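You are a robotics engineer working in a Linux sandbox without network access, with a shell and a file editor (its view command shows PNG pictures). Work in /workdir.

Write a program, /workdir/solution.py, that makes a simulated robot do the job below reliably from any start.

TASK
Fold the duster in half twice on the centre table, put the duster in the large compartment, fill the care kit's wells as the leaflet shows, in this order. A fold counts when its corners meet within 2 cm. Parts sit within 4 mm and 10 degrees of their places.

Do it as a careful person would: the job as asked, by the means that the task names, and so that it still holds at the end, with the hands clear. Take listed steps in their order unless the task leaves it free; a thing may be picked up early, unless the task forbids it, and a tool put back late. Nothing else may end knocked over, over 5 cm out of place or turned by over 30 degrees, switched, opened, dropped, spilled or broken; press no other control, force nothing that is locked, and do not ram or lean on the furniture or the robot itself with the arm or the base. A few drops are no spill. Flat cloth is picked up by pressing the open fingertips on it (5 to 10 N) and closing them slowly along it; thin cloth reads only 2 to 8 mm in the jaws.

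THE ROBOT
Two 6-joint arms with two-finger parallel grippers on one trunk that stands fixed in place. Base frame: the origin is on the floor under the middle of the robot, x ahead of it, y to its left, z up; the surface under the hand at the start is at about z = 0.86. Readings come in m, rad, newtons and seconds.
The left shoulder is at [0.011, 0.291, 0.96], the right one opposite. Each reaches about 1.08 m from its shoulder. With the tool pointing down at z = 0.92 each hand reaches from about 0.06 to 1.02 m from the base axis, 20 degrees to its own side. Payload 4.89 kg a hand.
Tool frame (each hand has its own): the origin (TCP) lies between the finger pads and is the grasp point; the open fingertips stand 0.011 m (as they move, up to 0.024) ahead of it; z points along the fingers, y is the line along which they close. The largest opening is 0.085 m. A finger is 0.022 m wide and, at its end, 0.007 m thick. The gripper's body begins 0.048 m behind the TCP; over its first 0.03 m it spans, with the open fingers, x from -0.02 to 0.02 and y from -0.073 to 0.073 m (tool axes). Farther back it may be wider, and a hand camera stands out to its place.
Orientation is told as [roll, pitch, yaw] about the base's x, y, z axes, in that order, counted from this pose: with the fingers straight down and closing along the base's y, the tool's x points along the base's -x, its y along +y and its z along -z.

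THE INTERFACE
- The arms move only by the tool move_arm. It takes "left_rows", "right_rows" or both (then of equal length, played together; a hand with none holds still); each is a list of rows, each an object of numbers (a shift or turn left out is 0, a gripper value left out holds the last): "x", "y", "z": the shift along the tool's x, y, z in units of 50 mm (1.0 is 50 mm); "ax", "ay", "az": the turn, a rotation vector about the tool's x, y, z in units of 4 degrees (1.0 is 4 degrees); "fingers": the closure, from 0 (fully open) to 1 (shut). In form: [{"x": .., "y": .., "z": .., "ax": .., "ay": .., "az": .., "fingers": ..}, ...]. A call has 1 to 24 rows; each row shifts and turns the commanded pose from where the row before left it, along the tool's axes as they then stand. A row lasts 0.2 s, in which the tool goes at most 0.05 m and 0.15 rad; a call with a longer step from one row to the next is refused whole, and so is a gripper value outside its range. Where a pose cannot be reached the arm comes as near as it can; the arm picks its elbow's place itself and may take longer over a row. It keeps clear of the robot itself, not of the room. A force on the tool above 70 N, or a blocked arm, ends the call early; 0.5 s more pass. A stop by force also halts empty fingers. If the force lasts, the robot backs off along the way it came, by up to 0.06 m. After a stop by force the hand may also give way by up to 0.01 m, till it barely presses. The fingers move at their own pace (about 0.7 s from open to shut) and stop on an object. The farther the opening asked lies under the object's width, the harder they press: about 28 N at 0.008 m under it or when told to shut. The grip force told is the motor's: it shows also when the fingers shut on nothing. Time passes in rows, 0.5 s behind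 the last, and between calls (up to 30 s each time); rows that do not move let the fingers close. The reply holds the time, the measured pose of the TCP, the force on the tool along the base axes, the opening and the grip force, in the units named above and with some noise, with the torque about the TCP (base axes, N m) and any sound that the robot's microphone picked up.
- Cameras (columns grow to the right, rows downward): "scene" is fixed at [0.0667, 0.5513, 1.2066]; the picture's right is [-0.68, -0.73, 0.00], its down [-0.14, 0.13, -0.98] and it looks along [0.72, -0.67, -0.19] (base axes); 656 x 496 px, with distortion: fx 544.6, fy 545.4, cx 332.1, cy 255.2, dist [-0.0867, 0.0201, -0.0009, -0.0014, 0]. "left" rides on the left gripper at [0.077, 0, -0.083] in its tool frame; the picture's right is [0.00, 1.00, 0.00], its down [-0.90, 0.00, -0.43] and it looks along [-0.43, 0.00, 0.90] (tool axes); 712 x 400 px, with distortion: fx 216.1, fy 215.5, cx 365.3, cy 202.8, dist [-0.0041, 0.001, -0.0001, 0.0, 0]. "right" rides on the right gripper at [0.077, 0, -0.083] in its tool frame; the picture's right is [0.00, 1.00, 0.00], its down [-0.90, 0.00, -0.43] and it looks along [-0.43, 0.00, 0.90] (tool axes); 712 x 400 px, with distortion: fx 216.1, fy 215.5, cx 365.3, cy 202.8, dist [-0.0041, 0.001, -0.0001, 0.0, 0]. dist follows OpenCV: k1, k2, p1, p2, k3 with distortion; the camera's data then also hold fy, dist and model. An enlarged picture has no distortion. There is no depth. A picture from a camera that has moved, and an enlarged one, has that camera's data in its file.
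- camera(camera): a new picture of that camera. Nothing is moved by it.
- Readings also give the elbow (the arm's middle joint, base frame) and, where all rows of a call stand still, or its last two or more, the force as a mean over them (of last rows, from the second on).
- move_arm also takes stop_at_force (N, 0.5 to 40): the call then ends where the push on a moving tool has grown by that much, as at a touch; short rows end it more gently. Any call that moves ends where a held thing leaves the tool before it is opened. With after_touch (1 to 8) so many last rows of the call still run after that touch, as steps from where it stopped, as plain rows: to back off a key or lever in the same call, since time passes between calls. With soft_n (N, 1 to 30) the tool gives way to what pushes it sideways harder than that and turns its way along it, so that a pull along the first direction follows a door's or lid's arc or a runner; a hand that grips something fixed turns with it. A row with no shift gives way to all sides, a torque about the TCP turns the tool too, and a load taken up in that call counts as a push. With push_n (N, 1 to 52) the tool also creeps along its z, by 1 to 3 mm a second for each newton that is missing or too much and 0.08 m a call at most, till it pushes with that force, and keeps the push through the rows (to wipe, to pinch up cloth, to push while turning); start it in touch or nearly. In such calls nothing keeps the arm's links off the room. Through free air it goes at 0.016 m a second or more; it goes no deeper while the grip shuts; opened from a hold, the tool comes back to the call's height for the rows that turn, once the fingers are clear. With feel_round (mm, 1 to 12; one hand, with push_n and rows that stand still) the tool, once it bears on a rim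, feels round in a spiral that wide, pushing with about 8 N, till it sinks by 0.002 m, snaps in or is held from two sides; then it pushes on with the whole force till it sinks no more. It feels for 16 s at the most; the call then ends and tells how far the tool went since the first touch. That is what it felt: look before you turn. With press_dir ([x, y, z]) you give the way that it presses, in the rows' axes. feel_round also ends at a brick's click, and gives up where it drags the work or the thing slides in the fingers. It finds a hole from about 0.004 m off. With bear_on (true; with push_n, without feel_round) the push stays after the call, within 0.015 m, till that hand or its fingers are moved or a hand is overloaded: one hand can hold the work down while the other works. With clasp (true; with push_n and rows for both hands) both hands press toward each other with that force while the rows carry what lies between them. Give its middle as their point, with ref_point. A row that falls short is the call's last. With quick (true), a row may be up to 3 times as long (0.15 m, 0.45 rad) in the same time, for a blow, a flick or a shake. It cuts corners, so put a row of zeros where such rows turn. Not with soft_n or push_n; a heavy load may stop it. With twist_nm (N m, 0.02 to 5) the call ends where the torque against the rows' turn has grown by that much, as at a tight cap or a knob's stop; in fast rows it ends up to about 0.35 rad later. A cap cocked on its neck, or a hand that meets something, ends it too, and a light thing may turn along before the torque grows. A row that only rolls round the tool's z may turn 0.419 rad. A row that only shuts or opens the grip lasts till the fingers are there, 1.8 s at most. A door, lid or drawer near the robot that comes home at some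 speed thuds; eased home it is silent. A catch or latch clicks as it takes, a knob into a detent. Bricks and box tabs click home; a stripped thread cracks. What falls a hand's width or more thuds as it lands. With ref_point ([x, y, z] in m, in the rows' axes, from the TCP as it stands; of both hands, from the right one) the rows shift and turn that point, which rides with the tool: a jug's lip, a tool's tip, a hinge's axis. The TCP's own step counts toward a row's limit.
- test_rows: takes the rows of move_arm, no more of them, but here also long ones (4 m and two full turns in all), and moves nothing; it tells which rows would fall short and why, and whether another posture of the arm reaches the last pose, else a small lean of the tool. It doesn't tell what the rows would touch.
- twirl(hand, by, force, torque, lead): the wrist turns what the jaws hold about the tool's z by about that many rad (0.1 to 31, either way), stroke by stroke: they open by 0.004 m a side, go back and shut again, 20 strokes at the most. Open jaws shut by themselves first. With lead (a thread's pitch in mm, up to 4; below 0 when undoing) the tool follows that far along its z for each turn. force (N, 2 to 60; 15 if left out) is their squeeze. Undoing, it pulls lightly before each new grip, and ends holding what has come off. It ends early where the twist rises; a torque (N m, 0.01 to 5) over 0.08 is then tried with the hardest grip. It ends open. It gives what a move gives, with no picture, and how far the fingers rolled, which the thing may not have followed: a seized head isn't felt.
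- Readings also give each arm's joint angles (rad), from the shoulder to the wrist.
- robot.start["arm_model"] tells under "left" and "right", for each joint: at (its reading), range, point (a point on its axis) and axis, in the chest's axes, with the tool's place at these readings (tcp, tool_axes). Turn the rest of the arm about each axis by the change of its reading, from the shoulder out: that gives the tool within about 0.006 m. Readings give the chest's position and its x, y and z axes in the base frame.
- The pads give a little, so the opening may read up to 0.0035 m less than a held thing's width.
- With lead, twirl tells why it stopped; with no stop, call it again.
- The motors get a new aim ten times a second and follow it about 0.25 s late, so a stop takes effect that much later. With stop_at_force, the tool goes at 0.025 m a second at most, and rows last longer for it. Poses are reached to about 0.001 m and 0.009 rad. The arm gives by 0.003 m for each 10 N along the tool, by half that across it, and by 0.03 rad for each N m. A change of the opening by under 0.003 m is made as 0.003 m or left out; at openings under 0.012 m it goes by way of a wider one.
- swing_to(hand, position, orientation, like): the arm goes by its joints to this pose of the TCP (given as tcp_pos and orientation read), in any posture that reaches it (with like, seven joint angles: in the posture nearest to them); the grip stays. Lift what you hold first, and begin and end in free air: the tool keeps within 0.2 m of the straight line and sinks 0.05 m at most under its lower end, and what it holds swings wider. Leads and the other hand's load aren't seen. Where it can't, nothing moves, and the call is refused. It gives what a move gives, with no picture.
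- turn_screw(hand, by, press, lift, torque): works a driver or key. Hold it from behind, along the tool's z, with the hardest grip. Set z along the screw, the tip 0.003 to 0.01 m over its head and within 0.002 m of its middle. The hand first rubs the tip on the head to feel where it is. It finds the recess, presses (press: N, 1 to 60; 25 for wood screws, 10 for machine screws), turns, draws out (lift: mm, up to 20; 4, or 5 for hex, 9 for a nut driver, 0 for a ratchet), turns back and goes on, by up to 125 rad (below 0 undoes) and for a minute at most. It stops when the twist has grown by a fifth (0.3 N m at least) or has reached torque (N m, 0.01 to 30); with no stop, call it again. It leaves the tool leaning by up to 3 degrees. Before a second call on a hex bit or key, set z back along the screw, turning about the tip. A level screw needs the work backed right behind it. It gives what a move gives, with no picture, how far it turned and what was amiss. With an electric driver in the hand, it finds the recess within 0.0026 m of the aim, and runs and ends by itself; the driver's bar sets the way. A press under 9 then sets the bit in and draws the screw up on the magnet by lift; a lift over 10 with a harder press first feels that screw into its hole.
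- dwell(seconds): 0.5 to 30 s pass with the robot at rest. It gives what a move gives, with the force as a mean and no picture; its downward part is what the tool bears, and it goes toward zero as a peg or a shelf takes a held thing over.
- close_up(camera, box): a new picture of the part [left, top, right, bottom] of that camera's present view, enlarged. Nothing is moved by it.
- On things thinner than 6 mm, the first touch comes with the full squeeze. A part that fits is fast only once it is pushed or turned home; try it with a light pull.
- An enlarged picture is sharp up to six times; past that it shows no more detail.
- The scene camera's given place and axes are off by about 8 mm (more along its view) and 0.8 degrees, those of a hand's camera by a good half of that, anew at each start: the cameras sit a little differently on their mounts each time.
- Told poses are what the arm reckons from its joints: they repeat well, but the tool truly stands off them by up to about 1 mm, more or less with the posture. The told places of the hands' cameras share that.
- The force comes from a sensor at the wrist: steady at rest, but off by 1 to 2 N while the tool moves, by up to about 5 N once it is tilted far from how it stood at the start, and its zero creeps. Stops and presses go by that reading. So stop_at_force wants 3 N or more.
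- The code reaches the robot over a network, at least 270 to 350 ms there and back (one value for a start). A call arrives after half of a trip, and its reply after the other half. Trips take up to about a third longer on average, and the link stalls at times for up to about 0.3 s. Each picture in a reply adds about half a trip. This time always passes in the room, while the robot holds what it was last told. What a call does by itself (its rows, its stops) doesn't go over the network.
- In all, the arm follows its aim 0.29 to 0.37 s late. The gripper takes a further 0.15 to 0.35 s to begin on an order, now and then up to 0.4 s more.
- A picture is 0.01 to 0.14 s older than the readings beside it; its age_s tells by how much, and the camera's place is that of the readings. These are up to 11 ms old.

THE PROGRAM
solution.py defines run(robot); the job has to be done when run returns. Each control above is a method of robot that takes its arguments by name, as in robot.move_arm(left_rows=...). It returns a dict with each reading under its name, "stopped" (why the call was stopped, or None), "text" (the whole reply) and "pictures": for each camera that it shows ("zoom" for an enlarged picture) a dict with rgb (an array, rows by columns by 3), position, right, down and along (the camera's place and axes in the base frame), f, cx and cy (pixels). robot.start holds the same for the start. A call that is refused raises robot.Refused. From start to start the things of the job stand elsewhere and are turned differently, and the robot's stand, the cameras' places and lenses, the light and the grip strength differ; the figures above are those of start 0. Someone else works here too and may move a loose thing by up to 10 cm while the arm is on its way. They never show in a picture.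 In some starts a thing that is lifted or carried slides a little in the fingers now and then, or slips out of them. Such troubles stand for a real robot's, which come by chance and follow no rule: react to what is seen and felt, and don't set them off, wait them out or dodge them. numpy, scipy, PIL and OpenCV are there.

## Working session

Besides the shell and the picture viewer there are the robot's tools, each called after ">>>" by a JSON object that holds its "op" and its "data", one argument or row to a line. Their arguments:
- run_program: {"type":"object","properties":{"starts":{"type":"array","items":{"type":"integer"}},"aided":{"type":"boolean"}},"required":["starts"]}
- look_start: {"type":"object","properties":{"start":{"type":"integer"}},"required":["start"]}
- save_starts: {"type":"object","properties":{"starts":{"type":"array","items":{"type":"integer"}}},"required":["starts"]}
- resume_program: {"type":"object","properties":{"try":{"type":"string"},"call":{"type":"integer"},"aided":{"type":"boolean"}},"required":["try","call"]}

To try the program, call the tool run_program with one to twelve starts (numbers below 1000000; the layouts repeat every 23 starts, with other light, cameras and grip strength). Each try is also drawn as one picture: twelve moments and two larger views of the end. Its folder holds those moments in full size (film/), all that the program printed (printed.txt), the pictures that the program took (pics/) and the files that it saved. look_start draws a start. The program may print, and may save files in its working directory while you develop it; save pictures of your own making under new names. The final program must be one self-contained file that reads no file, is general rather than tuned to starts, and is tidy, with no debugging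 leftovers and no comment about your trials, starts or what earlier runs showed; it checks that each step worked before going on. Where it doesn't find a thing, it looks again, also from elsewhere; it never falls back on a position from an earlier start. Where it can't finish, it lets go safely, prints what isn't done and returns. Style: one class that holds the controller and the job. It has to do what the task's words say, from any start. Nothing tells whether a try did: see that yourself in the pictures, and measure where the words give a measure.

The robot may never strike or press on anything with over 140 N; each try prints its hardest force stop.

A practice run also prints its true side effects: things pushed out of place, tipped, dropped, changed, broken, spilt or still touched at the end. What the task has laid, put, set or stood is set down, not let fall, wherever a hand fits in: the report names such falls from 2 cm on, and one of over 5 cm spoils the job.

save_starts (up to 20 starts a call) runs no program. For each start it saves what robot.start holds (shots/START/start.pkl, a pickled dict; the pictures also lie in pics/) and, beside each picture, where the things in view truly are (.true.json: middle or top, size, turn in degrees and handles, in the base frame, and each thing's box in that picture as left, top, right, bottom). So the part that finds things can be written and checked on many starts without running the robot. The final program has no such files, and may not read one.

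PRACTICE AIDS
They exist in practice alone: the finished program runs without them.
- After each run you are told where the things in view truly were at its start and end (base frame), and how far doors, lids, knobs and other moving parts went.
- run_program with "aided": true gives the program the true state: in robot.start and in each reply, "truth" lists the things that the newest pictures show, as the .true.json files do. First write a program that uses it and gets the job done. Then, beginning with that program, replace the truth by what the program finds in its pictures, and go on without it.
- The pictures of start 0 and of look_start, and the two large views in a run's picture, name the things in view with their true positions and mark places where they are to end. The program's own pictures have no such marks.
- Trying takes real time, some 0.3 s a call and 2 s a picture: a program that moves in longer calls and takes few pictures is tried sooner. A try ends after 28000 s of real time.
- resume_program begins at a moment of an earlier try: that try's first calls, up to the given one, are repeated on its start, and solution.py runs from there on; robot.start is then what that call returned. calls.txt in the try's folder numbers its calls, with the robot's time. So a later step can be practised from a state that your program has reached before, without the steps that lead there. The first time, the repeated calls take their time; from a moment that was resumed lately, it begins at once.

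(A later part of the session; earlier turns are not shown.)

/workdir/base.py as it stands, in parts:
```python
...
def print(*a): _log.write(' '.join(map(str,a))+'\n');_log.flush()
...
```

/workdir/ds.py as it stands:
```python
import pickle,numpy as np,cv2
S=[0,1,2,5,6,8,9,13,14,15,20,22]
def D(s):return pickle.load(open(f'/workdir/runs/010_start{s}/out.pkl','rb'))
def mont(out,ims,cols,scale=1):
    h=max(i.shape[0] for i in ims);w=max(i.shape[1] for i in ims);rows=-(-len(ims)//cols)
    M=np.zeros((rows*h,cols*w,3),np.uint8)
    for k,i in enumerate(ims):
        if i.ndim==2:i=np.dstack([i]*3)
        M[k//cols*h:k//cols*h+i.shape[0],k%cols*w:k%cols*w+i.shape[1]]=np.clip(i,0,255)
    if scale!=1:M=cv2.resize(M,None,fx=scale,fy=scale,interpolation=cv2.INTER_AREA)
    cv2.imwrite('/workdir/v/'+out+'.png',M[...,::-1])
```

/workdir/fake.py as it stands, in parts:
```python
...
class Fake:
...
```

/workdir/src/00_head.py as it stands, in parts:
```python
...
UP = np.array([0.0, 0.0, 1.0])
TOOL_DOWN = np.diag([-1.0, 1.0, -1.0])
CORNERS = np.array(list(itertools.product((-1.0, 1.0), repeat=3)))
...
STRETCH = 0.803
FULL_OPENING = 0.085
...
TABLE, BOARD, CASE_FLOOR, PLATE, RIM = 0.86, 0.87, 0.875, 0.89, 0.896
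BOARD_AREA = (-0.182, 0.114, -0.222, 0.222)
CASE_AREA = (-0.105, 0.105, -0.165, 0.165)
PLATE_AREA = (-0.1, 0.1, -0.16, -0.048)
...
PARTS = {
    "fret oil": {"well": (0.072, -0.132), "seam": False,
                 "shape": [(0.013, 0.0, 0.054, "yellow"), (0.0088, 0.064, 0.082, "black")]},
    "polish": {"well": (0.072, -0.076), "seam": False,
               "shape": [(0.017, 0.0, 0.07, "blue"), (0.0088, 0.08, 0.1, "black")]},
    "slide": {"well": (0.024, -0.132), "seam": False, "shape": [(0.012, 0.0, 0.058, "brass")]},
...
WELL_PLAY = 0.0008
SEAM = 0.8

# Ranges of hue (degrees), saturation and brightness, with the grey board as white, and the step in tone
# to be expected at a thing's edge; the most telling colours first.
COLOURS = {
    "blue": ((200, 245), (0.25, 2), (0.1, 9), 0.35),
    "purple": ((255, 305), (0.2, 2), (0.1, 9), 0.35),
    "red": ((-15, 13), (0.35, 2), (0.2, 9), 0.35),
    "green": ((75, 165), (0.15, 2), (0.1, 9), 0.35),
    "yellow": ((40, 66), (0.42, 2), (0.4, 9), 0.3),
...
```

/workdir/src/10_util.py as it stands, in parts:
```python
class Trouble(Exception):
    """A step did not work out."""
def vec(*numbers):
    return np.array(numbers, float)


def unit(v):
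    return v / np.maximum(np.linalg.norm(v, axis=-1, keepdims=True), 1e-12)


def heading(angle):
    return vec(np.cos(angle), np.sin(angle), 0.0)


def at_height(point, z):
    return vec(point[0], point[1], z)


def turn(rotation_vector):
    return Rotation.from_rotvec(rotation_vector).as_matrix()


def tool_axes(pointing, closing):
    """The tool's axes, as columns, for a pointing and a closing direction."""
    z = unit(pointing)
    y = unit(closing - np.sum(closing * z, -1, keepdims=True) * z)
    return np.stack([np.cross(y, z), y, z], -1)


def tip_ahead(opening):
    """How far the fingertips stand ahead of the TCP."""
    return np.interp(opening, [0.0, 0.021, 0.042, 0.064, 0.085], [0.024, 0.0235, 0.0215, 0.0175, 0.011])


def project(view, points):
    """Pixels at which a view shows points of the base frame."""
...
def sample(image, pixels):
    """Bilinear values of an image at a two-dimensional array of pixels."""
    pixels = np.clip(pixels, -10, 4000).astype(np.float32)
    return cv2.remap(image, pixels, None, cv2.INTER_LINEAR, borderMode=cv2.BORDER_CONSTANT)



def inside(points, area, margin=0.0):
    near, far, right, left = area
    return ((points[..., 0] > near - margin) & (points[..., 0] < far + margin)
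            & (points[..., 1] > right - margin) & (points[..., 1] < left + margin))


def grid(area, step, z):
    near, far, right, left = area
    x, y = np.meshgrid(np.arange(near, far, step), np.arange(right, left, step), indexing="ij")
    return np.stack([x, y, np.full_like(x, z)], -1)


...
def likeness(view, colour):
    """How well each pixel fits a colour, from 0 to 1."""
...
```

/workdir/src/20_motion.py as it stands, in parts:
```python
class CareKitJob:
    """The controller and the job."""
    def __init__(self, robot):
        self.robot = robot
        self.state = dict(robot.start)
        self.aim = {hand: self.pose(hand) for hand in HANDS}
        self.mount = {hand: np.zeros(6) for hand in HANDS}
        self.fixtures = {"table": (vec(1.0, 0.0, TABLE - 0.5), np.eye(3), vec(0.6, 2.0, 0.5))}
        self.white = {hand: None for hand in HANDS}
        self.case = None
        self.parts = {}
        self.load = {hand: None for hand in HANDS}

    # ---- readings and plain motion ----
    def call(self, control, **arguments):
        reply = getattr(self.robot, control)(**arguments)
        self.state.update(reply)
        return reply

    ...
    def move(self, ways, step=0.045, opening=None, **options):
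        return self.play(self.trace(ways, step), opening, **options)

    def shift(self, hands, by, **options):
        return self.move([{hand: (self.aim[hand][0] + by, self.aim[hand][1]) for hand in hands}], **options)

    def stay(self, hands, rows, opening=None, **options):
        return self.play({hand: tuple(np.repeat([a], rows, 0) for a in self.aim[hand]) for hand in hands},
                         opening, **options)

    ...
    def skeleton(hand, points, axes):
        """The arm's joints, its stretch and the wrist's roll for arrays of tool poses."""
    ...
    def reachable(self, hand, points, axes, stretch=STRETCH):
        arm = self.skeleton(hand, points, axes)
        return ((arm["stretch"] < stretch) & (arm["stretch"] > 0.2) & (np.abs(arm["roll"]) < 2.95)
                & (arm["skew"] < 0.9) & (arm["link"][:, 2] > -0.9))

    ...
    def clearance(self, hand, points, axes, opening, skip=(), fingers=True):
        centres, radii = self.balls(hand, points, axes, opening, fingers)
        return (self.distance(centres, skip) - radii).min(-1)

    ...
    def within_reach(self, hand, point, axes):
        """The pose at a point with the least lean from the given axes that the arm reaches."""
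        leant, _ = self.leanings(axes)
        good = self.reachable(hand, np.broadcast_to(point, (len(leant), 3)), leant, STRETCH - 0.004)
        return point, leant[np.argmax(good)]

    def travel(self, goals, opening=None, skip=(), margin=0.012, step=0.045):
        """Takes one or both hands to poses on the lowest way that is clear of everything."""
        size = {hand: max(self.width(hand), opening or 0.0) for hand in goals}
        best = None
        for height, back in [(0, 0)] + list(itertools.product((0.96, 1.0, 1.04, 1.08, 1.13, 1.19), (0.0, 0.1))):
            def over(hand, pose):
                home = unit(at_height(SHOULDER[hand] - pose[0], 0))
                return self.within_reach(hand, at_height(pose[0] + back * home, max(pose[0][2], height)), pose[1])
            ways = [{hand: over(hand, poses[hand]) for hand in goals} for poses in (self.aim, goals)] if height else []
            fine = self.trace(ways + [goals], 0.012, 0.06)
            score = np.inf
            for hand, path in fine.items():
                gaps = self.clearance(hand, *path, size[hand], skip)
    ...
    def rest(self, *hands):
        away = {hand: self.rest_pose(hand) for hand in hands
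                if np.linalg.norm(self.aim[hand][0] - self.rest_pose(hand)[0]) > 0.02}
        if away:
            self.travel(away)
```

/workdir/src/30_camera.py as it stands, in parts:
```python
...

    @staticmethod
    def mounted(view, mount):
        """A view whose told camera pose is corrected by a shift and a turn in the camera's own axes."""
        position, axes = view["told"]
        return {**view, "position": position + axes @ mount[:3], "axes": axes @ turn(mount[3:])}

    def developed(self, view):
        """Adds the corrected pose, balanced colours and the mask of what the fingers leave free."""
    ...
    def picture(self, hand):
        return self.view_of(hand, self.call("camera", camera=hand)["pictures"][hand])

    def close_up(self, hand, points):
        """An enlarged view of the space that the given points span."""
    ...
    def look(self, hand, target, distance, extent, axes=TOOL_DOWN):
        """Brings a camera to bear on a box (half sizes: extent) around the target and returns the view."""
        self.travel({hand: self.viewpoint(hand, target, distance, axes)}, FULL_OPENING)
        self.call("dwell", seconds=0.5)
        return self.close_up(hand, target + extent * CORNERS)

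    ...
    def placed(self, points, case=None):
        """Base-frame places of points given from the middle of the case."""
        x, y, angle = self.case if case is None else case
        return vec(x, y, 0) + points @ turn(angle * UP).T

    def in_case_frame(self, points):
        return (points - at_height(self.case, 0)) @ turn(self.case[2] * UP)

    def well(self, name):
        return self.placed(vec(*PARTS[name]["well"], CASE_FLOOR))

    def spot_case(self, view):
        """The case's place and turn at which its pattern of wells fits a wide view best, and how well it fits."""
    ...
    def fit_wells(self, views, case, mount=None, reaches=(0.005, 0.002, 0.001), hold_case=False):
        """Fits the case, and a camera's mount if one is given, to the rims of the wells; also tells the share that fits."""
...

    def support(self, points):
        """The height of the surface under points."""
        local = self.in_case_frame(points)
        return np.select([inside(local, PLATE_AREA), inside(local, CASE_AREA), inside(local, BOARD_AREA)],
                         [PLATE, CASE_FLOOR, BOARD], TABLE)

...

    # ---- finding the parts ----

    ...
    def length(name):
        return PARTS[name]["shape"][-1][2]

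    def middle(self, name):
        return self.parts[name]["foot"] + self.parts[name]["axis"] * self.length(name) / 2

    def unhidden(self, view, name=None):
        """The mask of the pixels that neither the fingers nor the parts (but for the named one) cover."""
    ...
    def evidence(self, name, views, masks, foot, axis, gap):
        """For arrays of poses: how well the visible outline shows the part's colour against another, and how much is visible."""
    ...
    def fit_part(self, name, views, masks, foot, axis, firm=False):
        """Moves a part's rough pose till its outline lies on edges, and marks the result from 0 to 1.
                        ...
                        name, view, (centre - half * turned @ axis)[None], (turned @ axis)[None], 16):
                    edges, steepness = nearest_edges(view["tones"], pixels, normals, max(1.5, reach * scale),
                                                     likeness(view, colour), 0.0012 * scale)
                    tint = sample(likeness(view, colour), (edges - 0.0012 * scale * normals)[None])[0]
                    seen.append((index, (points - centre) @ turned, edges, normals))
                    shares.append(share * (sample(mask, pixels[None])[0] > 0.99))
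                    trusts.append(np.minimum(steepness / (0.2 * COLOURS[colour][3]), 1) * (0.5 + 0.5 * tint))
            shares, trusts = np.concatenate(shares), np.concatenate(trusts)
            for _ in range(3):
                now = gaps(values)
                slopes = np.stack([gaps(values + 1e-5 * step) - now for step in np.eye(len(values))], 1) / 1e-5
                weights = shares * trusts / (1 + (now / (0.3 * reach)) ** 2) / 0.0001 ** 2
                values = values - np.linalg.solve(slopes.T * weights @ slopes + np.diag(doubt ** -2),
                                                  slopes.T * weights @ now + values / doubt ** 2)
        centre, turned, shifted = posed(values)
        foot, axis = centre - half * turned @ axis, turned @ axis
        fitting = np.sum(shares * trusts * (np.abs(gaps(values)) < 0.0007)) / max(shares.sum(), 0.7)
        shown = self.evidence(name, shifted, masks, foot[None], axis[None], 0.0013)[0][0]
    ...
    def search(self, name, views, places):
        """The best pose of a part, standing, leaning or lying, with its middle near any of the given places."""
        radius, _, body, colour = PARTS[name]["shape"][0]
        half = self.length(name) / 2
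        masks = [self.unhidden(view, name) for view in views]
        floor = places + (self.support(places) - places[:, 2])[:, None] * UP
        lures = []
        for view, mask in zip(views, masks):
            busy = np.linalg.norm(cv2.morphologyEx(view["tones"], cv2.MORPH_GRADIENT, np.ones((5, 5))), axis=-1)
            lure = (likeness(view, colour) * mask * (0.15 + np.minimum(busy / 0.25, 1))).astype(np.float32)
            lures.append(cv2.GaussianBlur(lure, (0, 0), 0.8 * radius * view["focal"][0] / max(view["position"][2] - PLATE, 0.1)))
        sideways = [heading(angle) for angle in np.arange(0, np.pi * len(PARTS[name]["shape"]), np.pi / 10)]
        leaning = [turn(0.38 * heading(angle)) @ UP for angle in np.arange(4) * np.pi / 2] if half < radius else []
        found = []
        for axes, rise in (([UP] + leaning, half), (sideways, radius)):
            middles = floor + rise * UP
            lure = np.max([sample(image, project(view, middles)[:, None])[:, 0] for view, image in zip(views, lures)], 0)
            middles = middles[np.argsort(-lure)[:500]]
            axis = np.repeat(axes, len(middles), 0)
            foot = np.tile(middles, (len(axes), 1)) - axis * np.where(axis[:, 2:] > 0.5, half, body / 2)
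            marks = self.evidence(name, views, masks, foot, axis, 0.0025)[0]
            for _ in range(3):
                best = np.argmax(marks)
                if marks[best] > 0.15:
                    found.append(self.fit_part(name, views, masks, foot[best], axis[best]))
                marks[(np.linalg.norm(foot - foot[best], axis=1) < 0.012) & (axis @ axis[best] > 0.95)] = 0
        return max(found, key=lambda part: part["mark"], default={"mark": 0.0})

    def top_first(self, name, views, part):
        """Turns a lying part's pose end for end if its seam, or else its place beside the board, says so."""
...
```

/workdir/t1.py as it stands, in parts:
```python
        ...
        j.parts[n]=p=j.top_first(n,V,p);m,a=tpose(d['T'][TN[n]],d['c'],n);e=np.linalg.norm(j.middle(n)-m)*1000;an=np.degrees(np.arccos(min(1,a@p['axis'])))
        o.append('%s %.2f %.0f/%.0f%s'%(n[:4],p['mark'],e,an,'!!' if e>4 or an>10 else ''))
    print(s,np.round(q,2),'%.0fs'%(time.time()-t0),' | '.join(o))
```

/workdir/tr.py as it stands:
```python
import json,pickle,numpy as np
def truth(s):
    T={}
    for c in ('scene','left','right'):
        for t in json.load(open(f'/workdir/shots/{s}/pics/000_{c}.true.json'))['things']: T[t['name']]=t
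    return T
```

View /workdir/v/a.png

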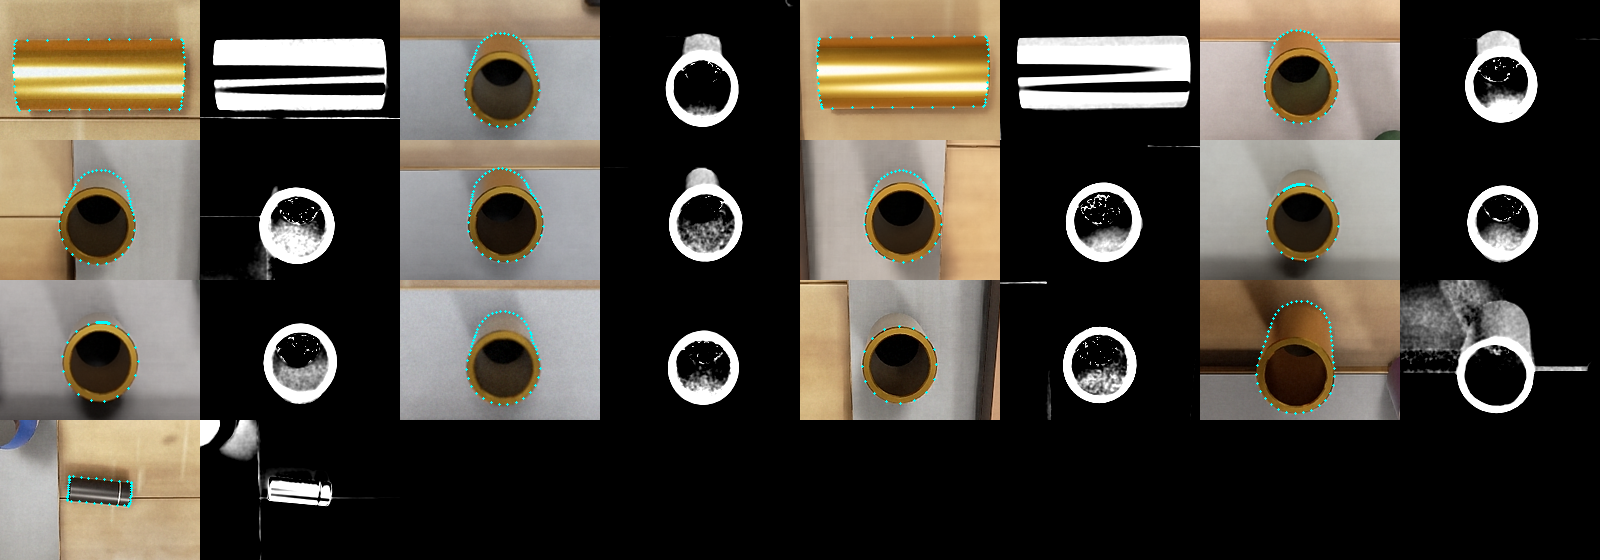

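```bash
cd /workdir; python3 - <<'E'
p='/workdir/src/30_camera.py';s=open(p).read()
s=s.replace('''            busy = np.linalg.norm(cv2.morphologyEx(view["tones"], cv2.MORPH_GRADIENT, np.ones((5, 5))), axis=-1)
            lure = (likeness(view, colour) * mask * (0.15 + np.minimum(busy / 0.25, 1))).astype(np.float32)
            lures.append(cv2.GaussianBlur(lure, (0, 0), 0.8 * radius * view["focal"][0] / max(view["position"][2] - PLATE, 0.1)))
''','''            busy = np.linalg.norm(cv2.morphologyEx(view["tones"], cv2.MORPH_GRADIENT, np.ones((3, 3))), axis=-1)
            lure = (likeness(view, colour) * mask * (0.1 + np.minimum(2 * busy / COLOURS[colour][3], 1) ** 2)).astype(np.float32)
            size = radius * view["focal"][0] / max(view["position"][2] - PLATE, 0.1)
            lures.append(cv2.GaussianBlur(lure, (0, 0), size) - 0.7 * cv2.GaussianBlur(lure, (0, 0), 2.5 * size))
''').replace('[:500]]','[:700]]').replace('''            for _ in range(3):
                best = np.argmax(marks)''','''            for _ in range(4):
                best = np.argmax(marks)''').replace('''        return max(found, key''','''        self.found = found
        return max(found, key''')
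open(p,'w').write(s)
p='/workdir/t1.py';s=open(p).read()
s=s.replace("o.append('%s %.2f %.0f/%.0f%s'%(n[:4],p['mark'],e,an,'!!' if e>4 or an>10 else ''))","fl=max([q['mark'] for q in j.found if np.linalg.norm(q['foot']+q['axis']*j.length(n)/2-m)>.012 or abs(q['axis']@a)<.8]+[0]);o.append('%s %.0f>%.0f %.0f/%.0f%s'%(n[:4],p['mark']*100,fl*100,e,an,'!!' if e>5 or an>10 else ''))")
open(p,'w').write(s)
E
python3 t1.py
```

```text
0 [0.89 1.   1.  ] 7s poli 75>24 1/0 | pin  64>31 3/2 | pick 89>49 2/3 | brus 57>24 2/0 | fret 70>28 1/0 | slid 77>62 1/1 | lube 56>48 1/1 | wax  95>43 2/1
1 [0.82 0.89 0.99] 7s poli 69>24 2/0 | pin  84>35 2/1 | pick 85>45 1/4 | brus 52>21 2/1 | fret 69>55 3/2 | slid 56>28 3/1 | lube 60>37 1/2 | wax  88>68 2/3
2 [0.87 1.   1.  ] 7s poli 72>23 1/0 | pin  80>32 1/1 | pick 75>51 4/1 | brus 55>22 2/1 | fret 70>25 1/0 | slid 61>55 2/2 | lube 73>51 3/1 | wax  89>72 2/3
5 [0.89 1.   1.  ] 7s poli 67>38 1/0 | pin  80>48 1/1 | pick 84>45 1/2 | brus 58>23 2/0 | fret 70>33 1/0 | slid 45>29 2/1 | lube 84>43 2/1 | wax  93>70 2/2
6 [0.9 1.  1. ] 7s poli 65>37 6/8!! | pin  81>45 1/1 | pick 78>62 1/0 | brus 62>23 2/0 | fret 59>43 1/1 | slid 73>38 2/1 | lube 62>42 1/1 | wax  86>51 1/1
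8 [0.89 1.   1.  ] 7s poli 65>28 1/0 | pin  85>33 1/1 | pick 56>53 4/2 | brus 64>21 1/1 | fret 82>49 1/1 | slid 61>24 2/1 | lube 85>51 1/1 | wax  87>41 3/1
9 [0.87 1.   1.  ] 7s poli 59>33 4/4 | pin  79>42 3/2 | pick 79>45 2/1 | brus 58>20 3/1 | fret 68>42 1/0 | slid 63>37 3/1 | lube 50>30 3/1 | wax  89>65 3/2
13 [0.83 0.99 1.  ] 7s poli 55>35 3/9 | pin  60>28 1/0 | pick 87>48 3/1 | brus 56>18 2/2 | fret 67>26 1/0 | slid 56>26 1/0 | lube 60>36 1/1 | wax  59>46 5/3
14 [0.89 1.   1.  ] 7s poli 73>28 2/0 | pin  76>26 1/1 | pick 82>70 2/4 | brus 45>21 3/1 | fret 59>44 4/2 | slid 61>31 2/2 | lube 82>40 1/1 | wax  63>37 2/2
15 [0.88 0.92 0.94] 7s poli 53>32 4/11!! | pin  79>27 1/2 | pick 78>44 1/3 | brus 51>27 2/1 | fret 58>43 3/0 | slid 51>32 2/1 | lube 63>34 5/3 | wax  97>48 1/3
20 [0.9 1.  1. ] 7s poli 75>22 2/0 | pin  87>29 2/1 | pick 83>44 1/0 | brus 54>20 2/1 | fret 69>35 3/0 | slid 76>42 2/0 | lube 58>56 2/3 | wax  84>45 2/1
22 [0.89 1.   1.  ] 7s poli 71>26 2/0 | pin  70>35 1/1 | pick 83>57 2/4 | brus 78>58 3/2 | fret 74>26 1/0 | slid 56>30 3/2 | lube 67>36 1/1 | wax  57>34 3/5
```

```bash
cd /workdir
python3 - <<'E'
p='/workdir/src/00_head.py';s=open(p).read()
s=s.replace('BOARD_AREA = (-0.182, 0.114, -0.222, 0.222)\n','BOARD_SIZE = np.array([0.296, 0.444])\n').replace('from the middle of the case.','from the middle of the case.')
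s=s.replace('SEAM = 0.8\n','SEAM = 0.8\nSURE = 0.45\n')
open(p,'w').write(s)
p='/workdir/src/20_motion.py';s=open(p).read()
s=s.replace('''        self.case = None
''','''        self.case = None
        self.board = None
        self.seated = set()
''').replace('(0.96, 1.0, 1.04, 1.08, 1.13, 1.19)','(*np.arange(0.93, 1.05, 0.015), 1.08, 1.13, 1.19)')
open(p,'w').write(s)
p='/workdir/src/30_camera.py';s=open(p).read()
i=s.index('    def support');k=s.index('    # ---- finding the parts')
s=s[:i]+'''    def add_box(self, name, area, top):
        near, far, right, left = area
        self.fixtures[name] = (self.placed(vec(near + far, right + left, TABLE + top) / 2), turn(self.case[2] * UP),
                               vec(far - near, left - right, top - TABLE) / 2)

    def balance(self, view):
        """Takes the grey board's colour beside the case as that camera's white."""
        local = grid(widened(CASE_AREA, 0.045), 0.004, BOARD)
        pixels = project(view, self.placed(local[~inside(local, CASE_AREA, 0.015) & (local[..., 0] < 0)]))[None]
        self.white[view["hand"]] = np.median(sample(view["rgb"], pixels)[sample(view["free"], pixels) > 0.99], 0)

    def find_board(self, view):
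        step = 0.002
        cells = grid(widened(CASE_AREA, 0.2), step, BOARD)
        grey = np.clip(2 - sample(view["hsv"][..., 1], project(view, self.placed(cells))) / 0.07, -1, 1)
        grey[inside(cells, CASE_AREA, 0.005)] = 1
        cover = ndimage.uniform_filter(grey, np.round(BOARD_SIZE / step).astype(int), mode="constant", cval=-1)
        x, y, _ = cells.reshape(-1, 3)[np.argmax(cover)] - step / 2
        self.board = widened((x, x, y, y), *BOARD_SIZE / 2)
        self.add_box("board", self.board, BOARD)

    def find_case(self):
        """Finds the case and its board, and with its wells finds how the right hand's camera is mounted."""
        self.fixtures["unseen"] = vec(1.0, 0.0, TABLE), np.eye(3), vec(0.5, 1.0, 0.12)
        for place in ((0.76, -0.2), (0.85, 0.0), (0.8, -0.45)):
            wide = self.look("right", at_height(place, TABLE), 0.45, vec(0.25, 0.5, 0))
            fit, case = self.spot_case(wide)
            if fit > 0.6:
                break
        else:
            raise Trouble("the care kit was not found")
        self.case = self.fit_wells([wide], case)[0]
        plate = self.placed(vec(0, (PLATE_AREA[2] + PLATE_AREA[3]) / 2, PLATE))
        views = [self.look("right", plate, distance, vec(0.11, 0.07, 0), turn(vec(roll, pitch, 0)) @ turn(yaw * UP) @ TOOL_DOWN)
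                 for yaw, pitch, roll, distance in ((1.4, 0, 0.3, 0.25), (0.6, 0.35, -0.25, 0.33), (0, -0.35, 0, 0.23),
                                                    (-1.4, 0, -0.3, 0.25), (0, 0.15, 0, 0.23))]
        values, fit = self.fit_wells(views, self.case, np.zeros(6), (0.007, 0.003, 0.001, 0.001))
        if fit < 0.6:
            raise Trouble("the wells could not be measured")
        self.case, self.mount["right"] = values[:3], values[3:]
        self.add_box("case", CASE_AREA, RIM)
        self.balance(self.developed(wide))
        self.find_board(self.developed(wide))

    def support(self, points, margin=0.0):
        """The height of the surface under points."""
        local = self.in_case_frame(points)
        return np.select([inside(local, PLATE_AREA), inside(local, CASE_AREA), inside(local, self.board, margin)],
                         [PLATE, CASE_FLOOR, BOARD], TABLE)

'''+s[k:]
s=s.replace('''    @staticmethod
    def outlines(name, view, foot, axis, count=8):
        """The colour and the outline of each of a part's cylinders."""
        body, *head = PARTS[name]["shape"]
''','''    def outlines(self, name, view, foot, axis, count=8):
        """The colour and the outline of each of a part's cylinders."""
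        body, *head = PARTS[name]["shape"]
        if name in self.seated:
            body = body[0], PLATE - CASE_FLOOR, *body[2:]
''')
s+='''    def settled(self, name, views, part):
        """A fitted pose made exact where the part plainly stands or lies on a level surface."""
        radius, _, body, _ = PARTS[name]["shape"][0]
        part = self.top_first(name, views, part)
        foot, axis = part["foot"], part["axis"]
        under = self.support(foot + np.outer([0.005, body - 0.005], axis))
        if axis[2] > np.cos(0.2):
            top = foot + axis * self.length(name)
            foot, axis = at_height(top, self.support(top, radius / 2)), UP
        elif abs(axis[2]) < 0.3 and under[0] == under[1]:
            foot, axis = at_height(foot, under[0] + radius), unit(at_height(axis, 0))
        else:
            return part
        level = self.fit_part(name, views, [self.unhidden(view, name) for view in views], foot, axis, firm=True)
        return level if level["mark"] > part["mark"] - 0.15 else part

    def survey(self):
        """Looks for all loose parts: in front of the case first, then farther round for those that are missing."""
        wanted = sorted(set(PARTS) - self.seated, key=lambda name: list(COLOURS).index(PARTS[name]["shape"][0][3]))
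        near, _, right, left = self.board
        views, found = [], {}
        for x, ys in ((near + 0.05, (right + 0.03, (right + left) / 2, left)), (near + 0.2, (left, 0, right - 0.05)),
                      (near + 0.12, (right - 0.12, -0.1, 0.1, left + 0.15))):
            views += [self.look("right", self.placed(vec(x, y, PLATE)), 0.31, vec(0.12, 0.19, 0)) for y in ys]
            places = self.placed(grid((near - 0.06, x + 0.13, min(ys) - 0.18, max(ys) + 0.16), 0.004, 0).reshape(-1, 3))
            self.parts = {name: self.parts[name] for name in self.seated}
            for name in wanted:
                if found.get(name, {"mark": 0})["mark"] < SURE:
                    found[name] = self.search(name, views, places)
                if found[name]["mark"] > 0.7 * SURE:
                    self.parts[name] = self.settled(name, views, found[name])
            if min(found[name]["mark"] for name in wanted) >= SURE:
                break
        self.fixtures.pop("unseen", None)

'''
open(p,'w').write(s)
p='/workdir/src/10_util.py';s=open(p).read()
s=s.replace('''def grid(area''','''def widened(area, by, aside=None):
    aside = by if aside is None else aside
    return area[0] - by, area[1] + by, area[2] - aside, area[3] + aside


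def grid(area''')
open(p,'w').write(s)
E
cat > src/40_parts.py <<'E'
    # ---- handling the parts ----

    def grips(self, name):
        """Ways to hold a part, cheapest first: (cost, lean from its axis, its foot and its axis in the tool frame)."""
        radius, _, body, _ = PARTS[name]["shape"][0]
        tip, length = tip_ahead(2 * radius), self.length(name)
        heights = np.arange(0.0005, length, 0.001)
        options = []
        for lean, height, beyond in itertools.product(np.radians([0, 10, 20, 30, 38, 45, 52, 75, 90, 105]),
                                                      np.arange(0.01, body - 0.005, 0.004), (0.0, 0.005, 0.01)):
            for side in (1, -1) if lean else (1,):
                axis = vec(side * np.sin(lean), 0, -np.cos(lean))
                foot = vec(0, 0, tip - beyond) - height * axis
                x, _, z = (foot + heights[:, None] * axis).T
                held = heights[(np.abs(x) < 0.0105) & (z < tip) & (z > tip - 0.037) & (heights < body)]
                fouls = (np.abs(x) < 0.02 + radius) & (z - radius * np.sin(lean) < tip - np.where(heights < body, 0.04, 0.056))
                if len(held) >= 10 and not fouls.any() and (beyond == 0 or lean > 0.6):
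                    cost = 0.06 * max(22 - len(held), 0) + 15 * abs(held.mean() - 0.45 * length)
                    options.append((cost + (2 * lean if lean < 0.6 else abs(lean - (0.8 if lean < 1 else 1.57))), lean, foot, axis))
        return sorted(options, key=lambda option: option[0])

    @staticmethod
    def holds(grip, foot, axis, spins):
        """Tool poses, one for each spin about its axis, that hold a part at the given pose in the given grip."""
        first = unit(np.cross(vec(1, 0, 0), axis) if abs(axis[0]) < 0.7 else np.cross(UP, axis))
        first = unit(np.cross(UP, axis)) if abs(axis[2]) < 0.5 else first
        closing = turn(np.outer(spins, axis)) @ first
        world = tool_axes(np.broadcast_to(axis, closing.shape), closing)
        axes = world @ tool_axes(grip[3], vec(0, 1, 0)).T
        return foot - axes @ grip[2], axes

    def load_of(self, name, grip):
        """Points round a part, in the tool frame, for keeping it clear of things."""
        ring = turn(np.outer(np.arange(8) * np.pi / 4, grip[3])) @ vec(0, 1, 0)
        points = np.vstack([grip[2] + height * grip[3] + radius * ring for radius, low, high, _ in PARTS[name]["shape"]
                            for height in np.linspace(low, high, 3)])
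        return np.column_stack([points, np.zeros(len(points))])

    def best_hold(self, name, grip, foot, axis, spare, at_well=False):
        """The cost and the spin of the best way to stand at a part's pose, with the fingers so much wider than it."""
        spins = np.arange(36) * np.pi / 18 if abs(axis[2]) > 0.5 else vec(0, np.pi)
        points, axes = self.holds(grip, foot, axis, spins)
        good = axes[:, 2, 2] < -0.57
        for rise in (0.0, 0.045):
            good &= self.reachable("right", points + rise * UP, axes, STRETCH + 0.004 * (rise > 0))
        if not good.any():
            return np.inf, 0.0
        spins, points, axes = spins[good], points[good], axes[good]
        opening = 2 * PARTS[name]["shape"][0][0] + spare
        floors = [self.clearance("right", points, axes, size, list(self.parts)) for size in (opening, opening - spare)]
        around = np.min([self.clearance("right", points + rise * UP, axes, opening, [name, *self.fixtures])
                         for rise in (0.0, 0.02, 0.045)], 0)
        cost = (3 * np.clip(1 - around / 0.008, 0, 1) + 0.3 * np.clip(1 - np.min(floors, 0) / 0.003, 0, 1)
                + (0.5 if at_well else 0.2) * (1 + axes[:, 0, 0]) + 0.1 * np.abs(self.skeleton("right", points, axes)["roll"]))
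        cost[(around < 0.001) | (np.min(floors, 0) < 0.0005)] = np.inf
        return cost.min(), spins[np.argmin(cost)]

    def free_spots(self, name, lying):
        """Level places away from the duster's side where a part can be put down, the nearest and roomiest first."""
        near, far, right, left = self.board
        radius = self.length(name) / 2 if lying else PARTS[name]["shape"][0][0]
        local = grid((near + 0.012, far - 0.1, right - 0.14, left - 0.12), 0.012, 0).reshape(-1, 3)
        level = ~inside(local, self.board, radius + 0.02)
        if not lying:
            level |= inside(local, self.board, -radius - 0.008) & ~inside(local, CASE_AREA, radius + 0.012)
        spots = self.placed(local[level & (local[:, 0] > near + radius)])
        spots[:, 2] = self.support(spots)
        room = np.minimum(self.distance(spots + 0.015 * UP, [name, *self.fixtures]) - radius, 0.05)
        cost = np.linalg.norm(spots - self.middle(name), axis=1) - 12 * room
        chosen = []
        for index in np.argsort(cost):
            if room[index] > 0.02 and all(np.linalg.norm(spots[index] - other) > 0.05 for other in chosen):
                chosen.append(spots[index])
        return chosen[:5]

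    def plan_move(self, name, to_well):
        """How to take a part nearer to its well: straight in, else stood up, else laid with its top toward the robot."""
        part, radius = self.parts[name], PARTS[name]["shape"][0][0]
        toward = -heading(self.case[2])
        goals = [(True, 0.0, 0.6, [self.well(name)] if to_well else [], UP),
                 (False, 0.0, 1.0, self.free_spots(name, False), UP),
                 (False, 1.0, 2.0, [spot + radius * UP - toward * self.length(name) / 2 for spot in self.free_spots(name, True)], toward)]
        for at_well, least, most, feet, axis in goals:
            best = {"cost": np.inf}
            for grip in self.grips(name) if feet else ():
                if grip[0] > best["cost"]:
                    break
                if least <= grip[1] < most:
                    taking, spin, spare = min((*self.best_hold(name, grip, part["foot"], part["axis"], spare), spare)
                                              for spare in (0.014,))
                    for rank, foot in enumerate(feet if grip[0] + taking < best["cost"] else ()):
                        putting, end_spin = self.best_hold(name, grip, foot, axis, 0.006 if at_well else 0.012, at_well)
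                        if grip[0] + taking + putting + 0.2 * rank < best["cost"]:
                            best = {"cost": grip[0] + taking + putting + 0.2 * rank, "grip": grip, "spin": spin, "spare": spare,
                                    "foot": foot, "axis": axis, "end_spin": end_spin, "at_well": at_well}
            if best["cost"] < np.inf:
                return best
        raise Trouble("no way to take hold of the " + name)

    def hold_pose(self, plan, part, spin):
        points, axes = self.holds(plan["grip"], part["foot"], part["axis"], [plan[spin]])
        return points[0], axes[0]

    def hover(self, pose, opening, skip=()):
        """The lowest pose straight above the given one that is well clear of everything."""
        points = pose[0] + np.outer(np.arange(0.015, 0.16, 0.005), UP)
        axes = np.broadcast_to(pose[1], (len(points), 3, 3))
        free = self.clearance("right", points, axes, opening, skip) > 0.013
        if self.load["right"] is None:
            free &= self.clearance("right", points, axes, 0.01, skip) > 0.013
        return self.within_reach("right", points[len(free) - np.argmin(free[::-1]) if not free.all() else 0], pose[1])

    def all_in_place(self, view, but):
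        """Whether the loose parts that a view shows are where they were last seen."""
        for name, part in self.parts.items():
            if name != but and name not in self.seated and np.linalg.norm(self.middle(name) - self.middle(but)) < 0.16:
                pose, masks = (part["foot"], part["axis"]), [self.unhidden(view, name)]
                if self.evidence(name, [view], masks, pose[0][None], pose[1][None], 0.002)[1][0] > 0.7:
                    if self.fit_part(name, [view], masks, *pose, firm=True)["mark"] < 0.6 * SURE:
                        return False
        return True

    def approach(self, name, to_well):
        """Brings the hand over a part, confirms by sight where it is, and returns the plan for moving it."""
        for attempt in range(5):
            if name not in self.parts:
                self.survey()
            if name not in self.parts:
                raise Trouble("the " + name + " was not found")
            plan, before = self.plan_move(name, to_well), self.parts[name]
            self.travel({"right": self.hover(self.hold_pose(plan, before, "spin"), FULL_OPENING)}, FULL_OPENING)
            undisturbed = attempt > 0 or self.all_in_place(self.picture("right"), name)
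            view = self.close_up("right", self.middle(name) + (self.length(name) / 2 + 0.015) * CORNERS)
            level = before["axis"][2] > 0.9999 or abs(before["axis"][2]) < 0.01
            part = self.fit_part(name, [view], [self.unhidden(view, name)], before["foot"], before["axis"], firm=level)
            log("approach", name, {k: np.round(v, 2) for k, v in plan.items() if k in ("cost", "spin", "end_spin", "at_well")}, "lean", plan["grip"][1], "foot", plan["grip"][2], undisturbed, part["mark"], self.err(name, part))
            if part["mark"] < SURE or not undisturbed:
                del self.parts[name]
                self.fixtures["unseen"] = vec(1.0, 0.0, TABLE), np.eye(3), vec(0.5, 1.0, 0.12)
                continue
            self.parts[name] = part
            if np.linalg.norm(part["foot"] - before["foot"]) < 0.006:
                return plan
        raise Trouble("the " + name + " could not be seen clearly")

    def gripping(self, name):
        return abs(self.width("right") - 2 * PARTS[name]["shape"][0][0] + 0.001) < 0.0045

    def steer(self, offset, goal):
        """Shifts the right hand sideways till the readings put a point of the tool frame over the goal."""
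        for _ in range(3):
            point, axes = self.pose("right")
            miss = at_height(goal - point - axes @ offset, 0)
            if np.linalg.norm(miss) < 0.0003:
                break
            self.shift(["right"], miss)

    def take(self, name, plan):
        point, axes = self.hold_pose(plan, self.parts[name], "spin")
        width = 2 * PARTS[name]["shape"][0][0]
        above = self.hover((point, axes), width + plan["spare"])[0]
        self.move([{"right": (above, axes)}], opening=width + plan["spare"])
        stop = self.move([{"right": (point, axes)}], 0.006, stop_at_force=6)
        if stop and np.linalg.norm(self.pose("right")[0] - point) > 0.003:
            raise Trouble("the fingers met something above the " + name)
        self.steer(plan["grip"][2], self.parts[name]["foot"])
        self.stay(["right"], 3, np.linspace(width + 0.006, width - 0.01, 3))
        self.call("dwell", seconds=0.5)
        log("took", name, "width", self.width("right"), "force", vec(*self.state["right_contact_force"]), stop)
        if not self.gripping(name):
            raise Trouble("the " + name + " is not in the fingers")
        point, axes = self.pose("right")
        foot, axis = (self.parts[name]["foot"] - point) @ axes, self.parts[name]["axis"] @ axes
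        plan["grip"] = *plan["grip"][:2], foot * vec(1, 0, 1), unit(axis * vec(1, 0, 1))
        self.load["right"] = self.load_of(name, plan["grip"])
        del self.parts[name]

    def held_pose(self, plan):
        point, axes = self.pose("right")
        return {"foot": point + axes @ plan["grip"][2], "axis": axes @ plan["grip"][3]}

    def sight_well(self, name, plan):
        """Measures the case anew from over the well, so that the arm's own small errors drop out."""
        view = self.close_up("right", self.well(name) + vec(-0.025, 0, PLATE - CASE_FLOOR) + vec(0.05, 0.08, 0) * CORNERS)
        self.parts[name] = self.held_pose(plan)
        case, fit = self.fit_wells([view], self.case, reaches=(0.003, 0.0015, 0.001))
        del self.parts[name]
        log("sight", name, fit, (self.placed(vec(*PARTS[name]["well"], 0), case) - self.well(name))[:2] * 1000, "inhand", self.err(name, self.held_pose(plan)))
        if fit < 0.5:
            raise Trouble("the wells are not where they were")
        plan["foot"] = self.placed(vec(*PARTS[name]["well"], CASE_FLOOR), case)

    def lower(self, plan):
        """Lowers the held part till it touches; returns how far above its goal its foot should then be."""
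        down = self.held_pose(plan)["foot"][2] - plan["foot"][2] + 0.003
        stop = self.shift(["right"], -down * UP, step=0.004, stop_at_force=4)
        log("lower", stop, (self.held_pose(plan)["foot"] - plan["foot"]) * 1000, vec(*self.state["right_contact_force"]))
        return self.held_pose(plan)["foot"][2] - plan["foot"][2]

    def put(self, name, plan):
        """Carries the held part to its goal, sets it down and lets go."""
        pose = self.hold_pose(plan, plan, "end_spin")
        self.travel({"right": self.hover(pose, self.width("right"))}, step=0.03)
        if plan["at_well"]:
            self.sight_well(name, plan)
        self.move([{"right": (at_height(self.hold_pose(plan, plan, "end_spin")[0], self.aim["right"][0][2]), pose[1])}])
        self.shift(["right"], min(plan["foot"][2] + (0.025 if plan["at_well"] else 0.012) - self.held_pose(plan)["foot"][2], 0) * UP,
                   step=0.005, stop_at_force=4)
        self.steer(plan["grip"][2], plan["foot"])
        if not self.gripping(name):
            raise Trouble("the " + name + " slipped from the fingers")
        if self.lower(plan) > 0.008 and plan["at_well"]:
            self.stay(["right"], 3, push_n=5, feel_round=4, press_dir=(-UP @ self.aim["right"][1]).tolist())
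            log("feel", self.state["text"][:300], (self.held_pose(plan)["foot"] - plan["foot"]) * 1000)
            if self.held_pose(plan)["foot"][2] > PLATE - 0.004:
                raise Trouble("the " + name + " does not go into its well")
            self.lower(plan)
        self.let_go(name, {"foot": plan["foot"], "axis": plan["axis"]}, 0.006 if plan["at_well"] else 0.012)

    def let_go(self, name, part, spare):
        opening = 2 * PARTS[name]["shape"][0][0] + spare
        self.stay(["right"], 4, np.minimum(opening, np.linspace(opening - 0.006, opening + 0.003, 4)))
        self.load["right"] = None
        self.parts[name] = part
        point, axes = self.hover(self.aim["right"], opening)
        self.move([{"right": (self.aim["right"][0] + 0.015 * UP, self.aim["right"][1])}, {"right": (point, axes)}], 0.012)

    def sits(self, name, view):
        """Whether a view shows a part standing in its well."""
        self.seated.add(name)
        part = self.fit_part(name, [view], [self.unhidden(view, name)], self.well(name), UP, firm=True)
        log("sits", name, part["mark"], (part["foot"] - self.well(name)) * 1000, self.err(name, part))
        if part["mark"] < 0.8 * SURE or np.linalg.norm(part["foot"] - self.well(name)) > 0.0035:
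            self.seated.discard(name)
        return name in self.seated

    def recover(self, name):
        """After a trouble: puts down what is held, draws the hand back and forgets where the part is."""
        if self.load["right"] is not None and self.gripping(name):
            raise NotImplementedError
        self.load["right"] = None
        self.stay(["right"], 3, min(self.width("right") + 0.012, FULL_OPENING))
        self.move([{"right": self.within_reach("right", at_height(self.aim["right"][0], 1.03), self.aim["right"][1])}], 0.02)
        self.parts.pop(name, None)
        self.fixtures["unseen"] = vec(1.0, 0.0, TABLE), np.eye(3), vec(0.5, 1.0, 0.12)

    def move_part(self, name, to_well):
        """One move of a part toward its well; tells whether it went as planned."""
        try:
            plan = self.approach(name, to_well)
            self.take(name, plan)
            self.put(name, plan)
            if plan["at_well"]:
                self.stay(["right"], 3, FULL_OPENING if self.clearance("right", *(a[None] for a in self.aim["right"]), FULL_OPENING)[0] > 0.005 else None)
                if not self.sits(name, self.close_up("right", self.middle(name) + (self.length(name) / 2 + 0.015) * CORNERS)):
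                    raise Trouble("the " + name + " does not sit in its well")
            return True
        except Trouble as trouble:
            log("TROUBLE", trouble)
            self.recover(name)
            return False

    def fill_wells(self):
        for name in PARTS:
            for _ in range(8):
                if name not in self.seated:
                    self.move_part(name, True)

E
cat > src/dbg.py <<'E'

import pickle, time
_log = open('log.txt', 'w');_job=[]
def log(*a):
    _log.write('%4.0f '%(_job[0].state['time_s'] if _job else 0)+' '.join(str(np.round(x, 4 if np.abs(x).max()<1.5 else 1).tolist()) if isinstance(x, (np.ndarray, np.floating, float)) else str(x) for x in a) + '\n'); _log.flush()
def thing(s, name):
    for t in s.state.get('truth', []):
        if t['name'] == name: s.__dict__.setdefault('_seen', {})[name] = t
    return s.__dict__.get('_seen', {}).get(name)
TN=dict(zip(PARTS,['fret oil bottle','polish bottle','guitar slide','dusting brush','lube stick','bridge pin tube','wax pot','pick tin']))
def _err(s,name,part):
    t=[t for t in s.state.get('truth', []) if t['name']==TN[name]]
    if not t:return 'err ?'
    return 'err %s tilt %s/%.0f'%(np.round((part['foot']+part['axis']*s.length(name)/2-t[0]['centre'])*1000,1).tolist(),t[0]['tilt'],np.degrees(np.arccos(np.clip(part['axis'][2],-1,1))))
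CareKitJob.err=_err
_init=CareKitJob.__init__
def _i(s,r):_init(s,r);_job.append(s)
CareKitJob.__init__=_i
E
cat > e8.py <<'E'
def run(robot):
    s=CareKitJob(robot);t0=time.time()
    s.rest('left');s.find_case();log('case',s.case,np.array(s.board),s.mount['right'],s.white['right'])
    s.survey()
    for n,p in s.parts.items():log(n,p['mark'],s.err(n,p))
    s.fill_wells();s.rest('right');log('done',s.seated,time.time()-t0)
E
./mk.sh src/00_head.py src/10_util.py src/20_motion.py src/30_camera.py src/40_parts.py src/dbg.py e8.py
cat > t6.py <<'E'
# planner test on true layouts with the kinematic stand-in
import sys,time,os
os.chdir('tmp');sys.path.insert(0,'..')
from solution import *
import fake
from tr import truth
def tpose(t,c,n):
    m=vec(*t['centre']);h=CareKitJob.length(n)
    if t['tilt']<5:a=UP
    else:
        a=heading(np.radians(t['yaw']+90))
        rel=m-c;out=vec(0,1,0) if rel[1]>.17 else vec(0,-1,0) if (rel[1]<-.3 and abs(a[1])>.7) else vec(-1,0,0)
        if t['tilt']<60:a=np.cos(np.radians(t['tilt']))*UP+np.sin(np.radians(t['tilt']))*out
        else:a=a*np.sign(a@out)
    return {'foot':m-a*h/2,'axis':a}
def world(s):
    T=truth(s);c=vec(*T['large compartment']['top']);j=CareKitJob(fake.Fake(s));j.case=vec(c[0],c[1]-.059,0);j.board=(-.182,.114,-.222,.222)
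    j.add_box('case',CASE_AREA,RIM);j.add_box('board',j.board,BOARD)
    j.parts={n:tpose(T[TN[n]],c,n) for n in PARTS if TN[n] in T};j.rest('left');return j
if __name__=='__main__':
  for s in (map(int,sys.argv[1:]) if len(sys.argv)>1 else range(23)):
    j=world(s);o=[];t0=time.time()
    for n in PARTS:
        if n not in j.parts:o.append(n[:4]+'?');continue
        for k in range(4):
            try:
                p=j.plan_move(n,True);a=j.hold_pose(p,j.parts[n],'spin');j.travel({'right':j.hover(a,.085)},.085);j.move([{'right':a}],opening=2*PARTS[n]['shape'][0][0])
                j.load['right']=j.load_of(n,p['grip']);del j.parts[n];b=j.hold_pose(p,p,'end_spin');j.travel({'right':j.hover(b,j.width('right'))});j.move([{'right':b}]);j.let_go(n,{'foot':p['foot'],'axis':p['axis']},.006)
            except Trouble as e:o.append(n[:4]+' !!'+str(e));j.load['right']=None;break
            o.append('%s%s%.0f:%.1f'%(n[:3] if k==0 else '>','' if p['at_well'] else '*',np.degrees(p['grip'][1]),p['cost']))
            if p['at_well']:break
    print(s,'%.0fs'%(time.time()-t0),' '.join(o))
E
python3 t6.py
```

```text
0 2s fre0:0.2 pol0:0.3 sli*52:0.8 >0:0.3 bru0:0.2 lub*45:0.7 >0:0.4 pin0:0.2 wax0:0.9 pic0:1.2
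1 2s fre*90:0.6 >*52:0.6 >10:0.4 pol10:0.7 sli0:0.2 bru0:0.2 lub*45:0.8 >0:0.4 pin0:0.2 wax*45:0.4 >0:0.9 pic0:1.2
2 2s fre0:0.1 pol0:0.3 sli*45:0.6 >0:0.3 bru0:0.2 lub0:0.4 pin0:0.2 wax*45:0.4 >0:0.9 pic*45:0.4 >0:1.2
3 1s fre0:0.1 pol0:0.3 sli0:0.3 bru0:0.2 lub0:0.4 pin0:0.2 wax*45:0.2 >0:0.9 pic0:1.2
4 1s fre0:0.1 pol0:0.3 sli0:0.4 bru0:0.2 lub0:0.4 pin0:0.3 wax0:0.9 pic0:1.2
5 2s fre0:0.1 pol0:0.3 sli0:0.3 bru0:0.2 lub0:0.4 pin*45:0.6 >0:0.2 wax*45:0.4 >0:0.9 pic0:1.2
6 2s fre0:0.1 pol*52:1.1 >0:0.3 sli0:0.3 bru0:0.2 lub0:0.4 pin*45:0.6 >0:0.2 wax*45:0.2 >0:0.9 pic*45:0.2 >0:1.2
7 1s fre10:0.4 pol10:0.6 sli0:0.4 bru0:0.3 lub0:0.4 pin0:0.3 wax*45:0.2 >0:0.9 pic0:1.2
8 2s fre*45:0.6 >0:0.1 pol0:0.3 sli0:0.3 bru0:0.2 lub0:0.4 pin0:0.3 wax0:0.9 pic*45:0.4 >0:1.2
9 2s fre0:0.1 pol*45:0.4 >0:0.3 sli0:0.3 bru0:0.2 lub*45:0.8 >0:0.4 pin0:0.3 wax*45:0.4 >0:0.9 pic0:1.2
10 1s fre0:0.1 pol0:0.3 sli0:0.3 bru0:0.2 lub0:0.4 pin0:0.2 wax*45:0.4 >0:0.9 pic0:1.2
11 1s fre0:0.1 pol0:0.3 sli0:0.3 bru0:0.2 lub0:0.4 pin0:0.3 wax0:0.9 pic0:1.2
12 2s fre0:0.1 pol*52:0.6 >0:0.3 sli0:0.3 bru0:0.2 lub0:0.4 pin*45:0.6 >0:0.2 wax*45:0.2 >0:0.9 pic0:1.2
13 2s fre0:0.1 pol*52:0.6 >0:0.3 sli0:0.3 bru0:0.2 lub*45:0.8 >0:0.4 pin0:0.2 wax*45:0.4 >0:0.9 pic0:1.2
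14 2s fre*105:0.7 >*45:0.3 >0:0.1 pol0:0.3 sli0:0.3 bru0:0.2 lub0:0.4 pin0:0.3 wax0:1.0 pic*45:0.2 >0:1.2
15 2s fre0:0.1 pol*52:0.5 >0:0.3 sli0:0.3 bru0:0.2 lub0:0.4 pin0:0.2 wax*45:0.3 >0:0.9 pic0:1.2
16 1s fre0:0.2 pol0:0.3 sli0:0.3 bru0:0.2 lub0:0.4 pin0:0.3 wax0:0.9 pic0:1.2
17 1s fre0:0.1 pol0:0.3 sli0:0.3 bru0:0.2 lub0:0.4 pin0:0.2 wax*45:0.2 >0:0.9 pic0:1.2
18 1s fre0:0.1 pol0:0.3 sli0:0.3 bru0:0.2 lub0:0.4 pin0:0.2 wax0:0.9 pic0:1.2
19 1s fre10:0.5 pol10:0.6 sli0:0.2 bru0:0.2 lub0:0.4 pin0:0.2 wax*45:0.4 >0:0.9 pic0:1.2
20 2s fre0:0.1 pol0:0.3 sli0:0.3 bru0:0.2 lub*90:0.5 >*45:0.8 >0:0.4 pin0:0.2 wax0:0.9 pic0:1.2
21 1s fre0:0.1 pol0:0.3 sli0:0.3 bru0:0.2 lub0:0.4 pin*45:0.6 >0:0.2 wax0:0.9 pic0:1.2
22 2s fre0:0.1 pol0:0.3 sli0:0.3 bru*52:1.1 >0:0.2 lub*45:0.8 >0:0.4 pin0:0.2 wax0:0.9 pic0:1.2
```

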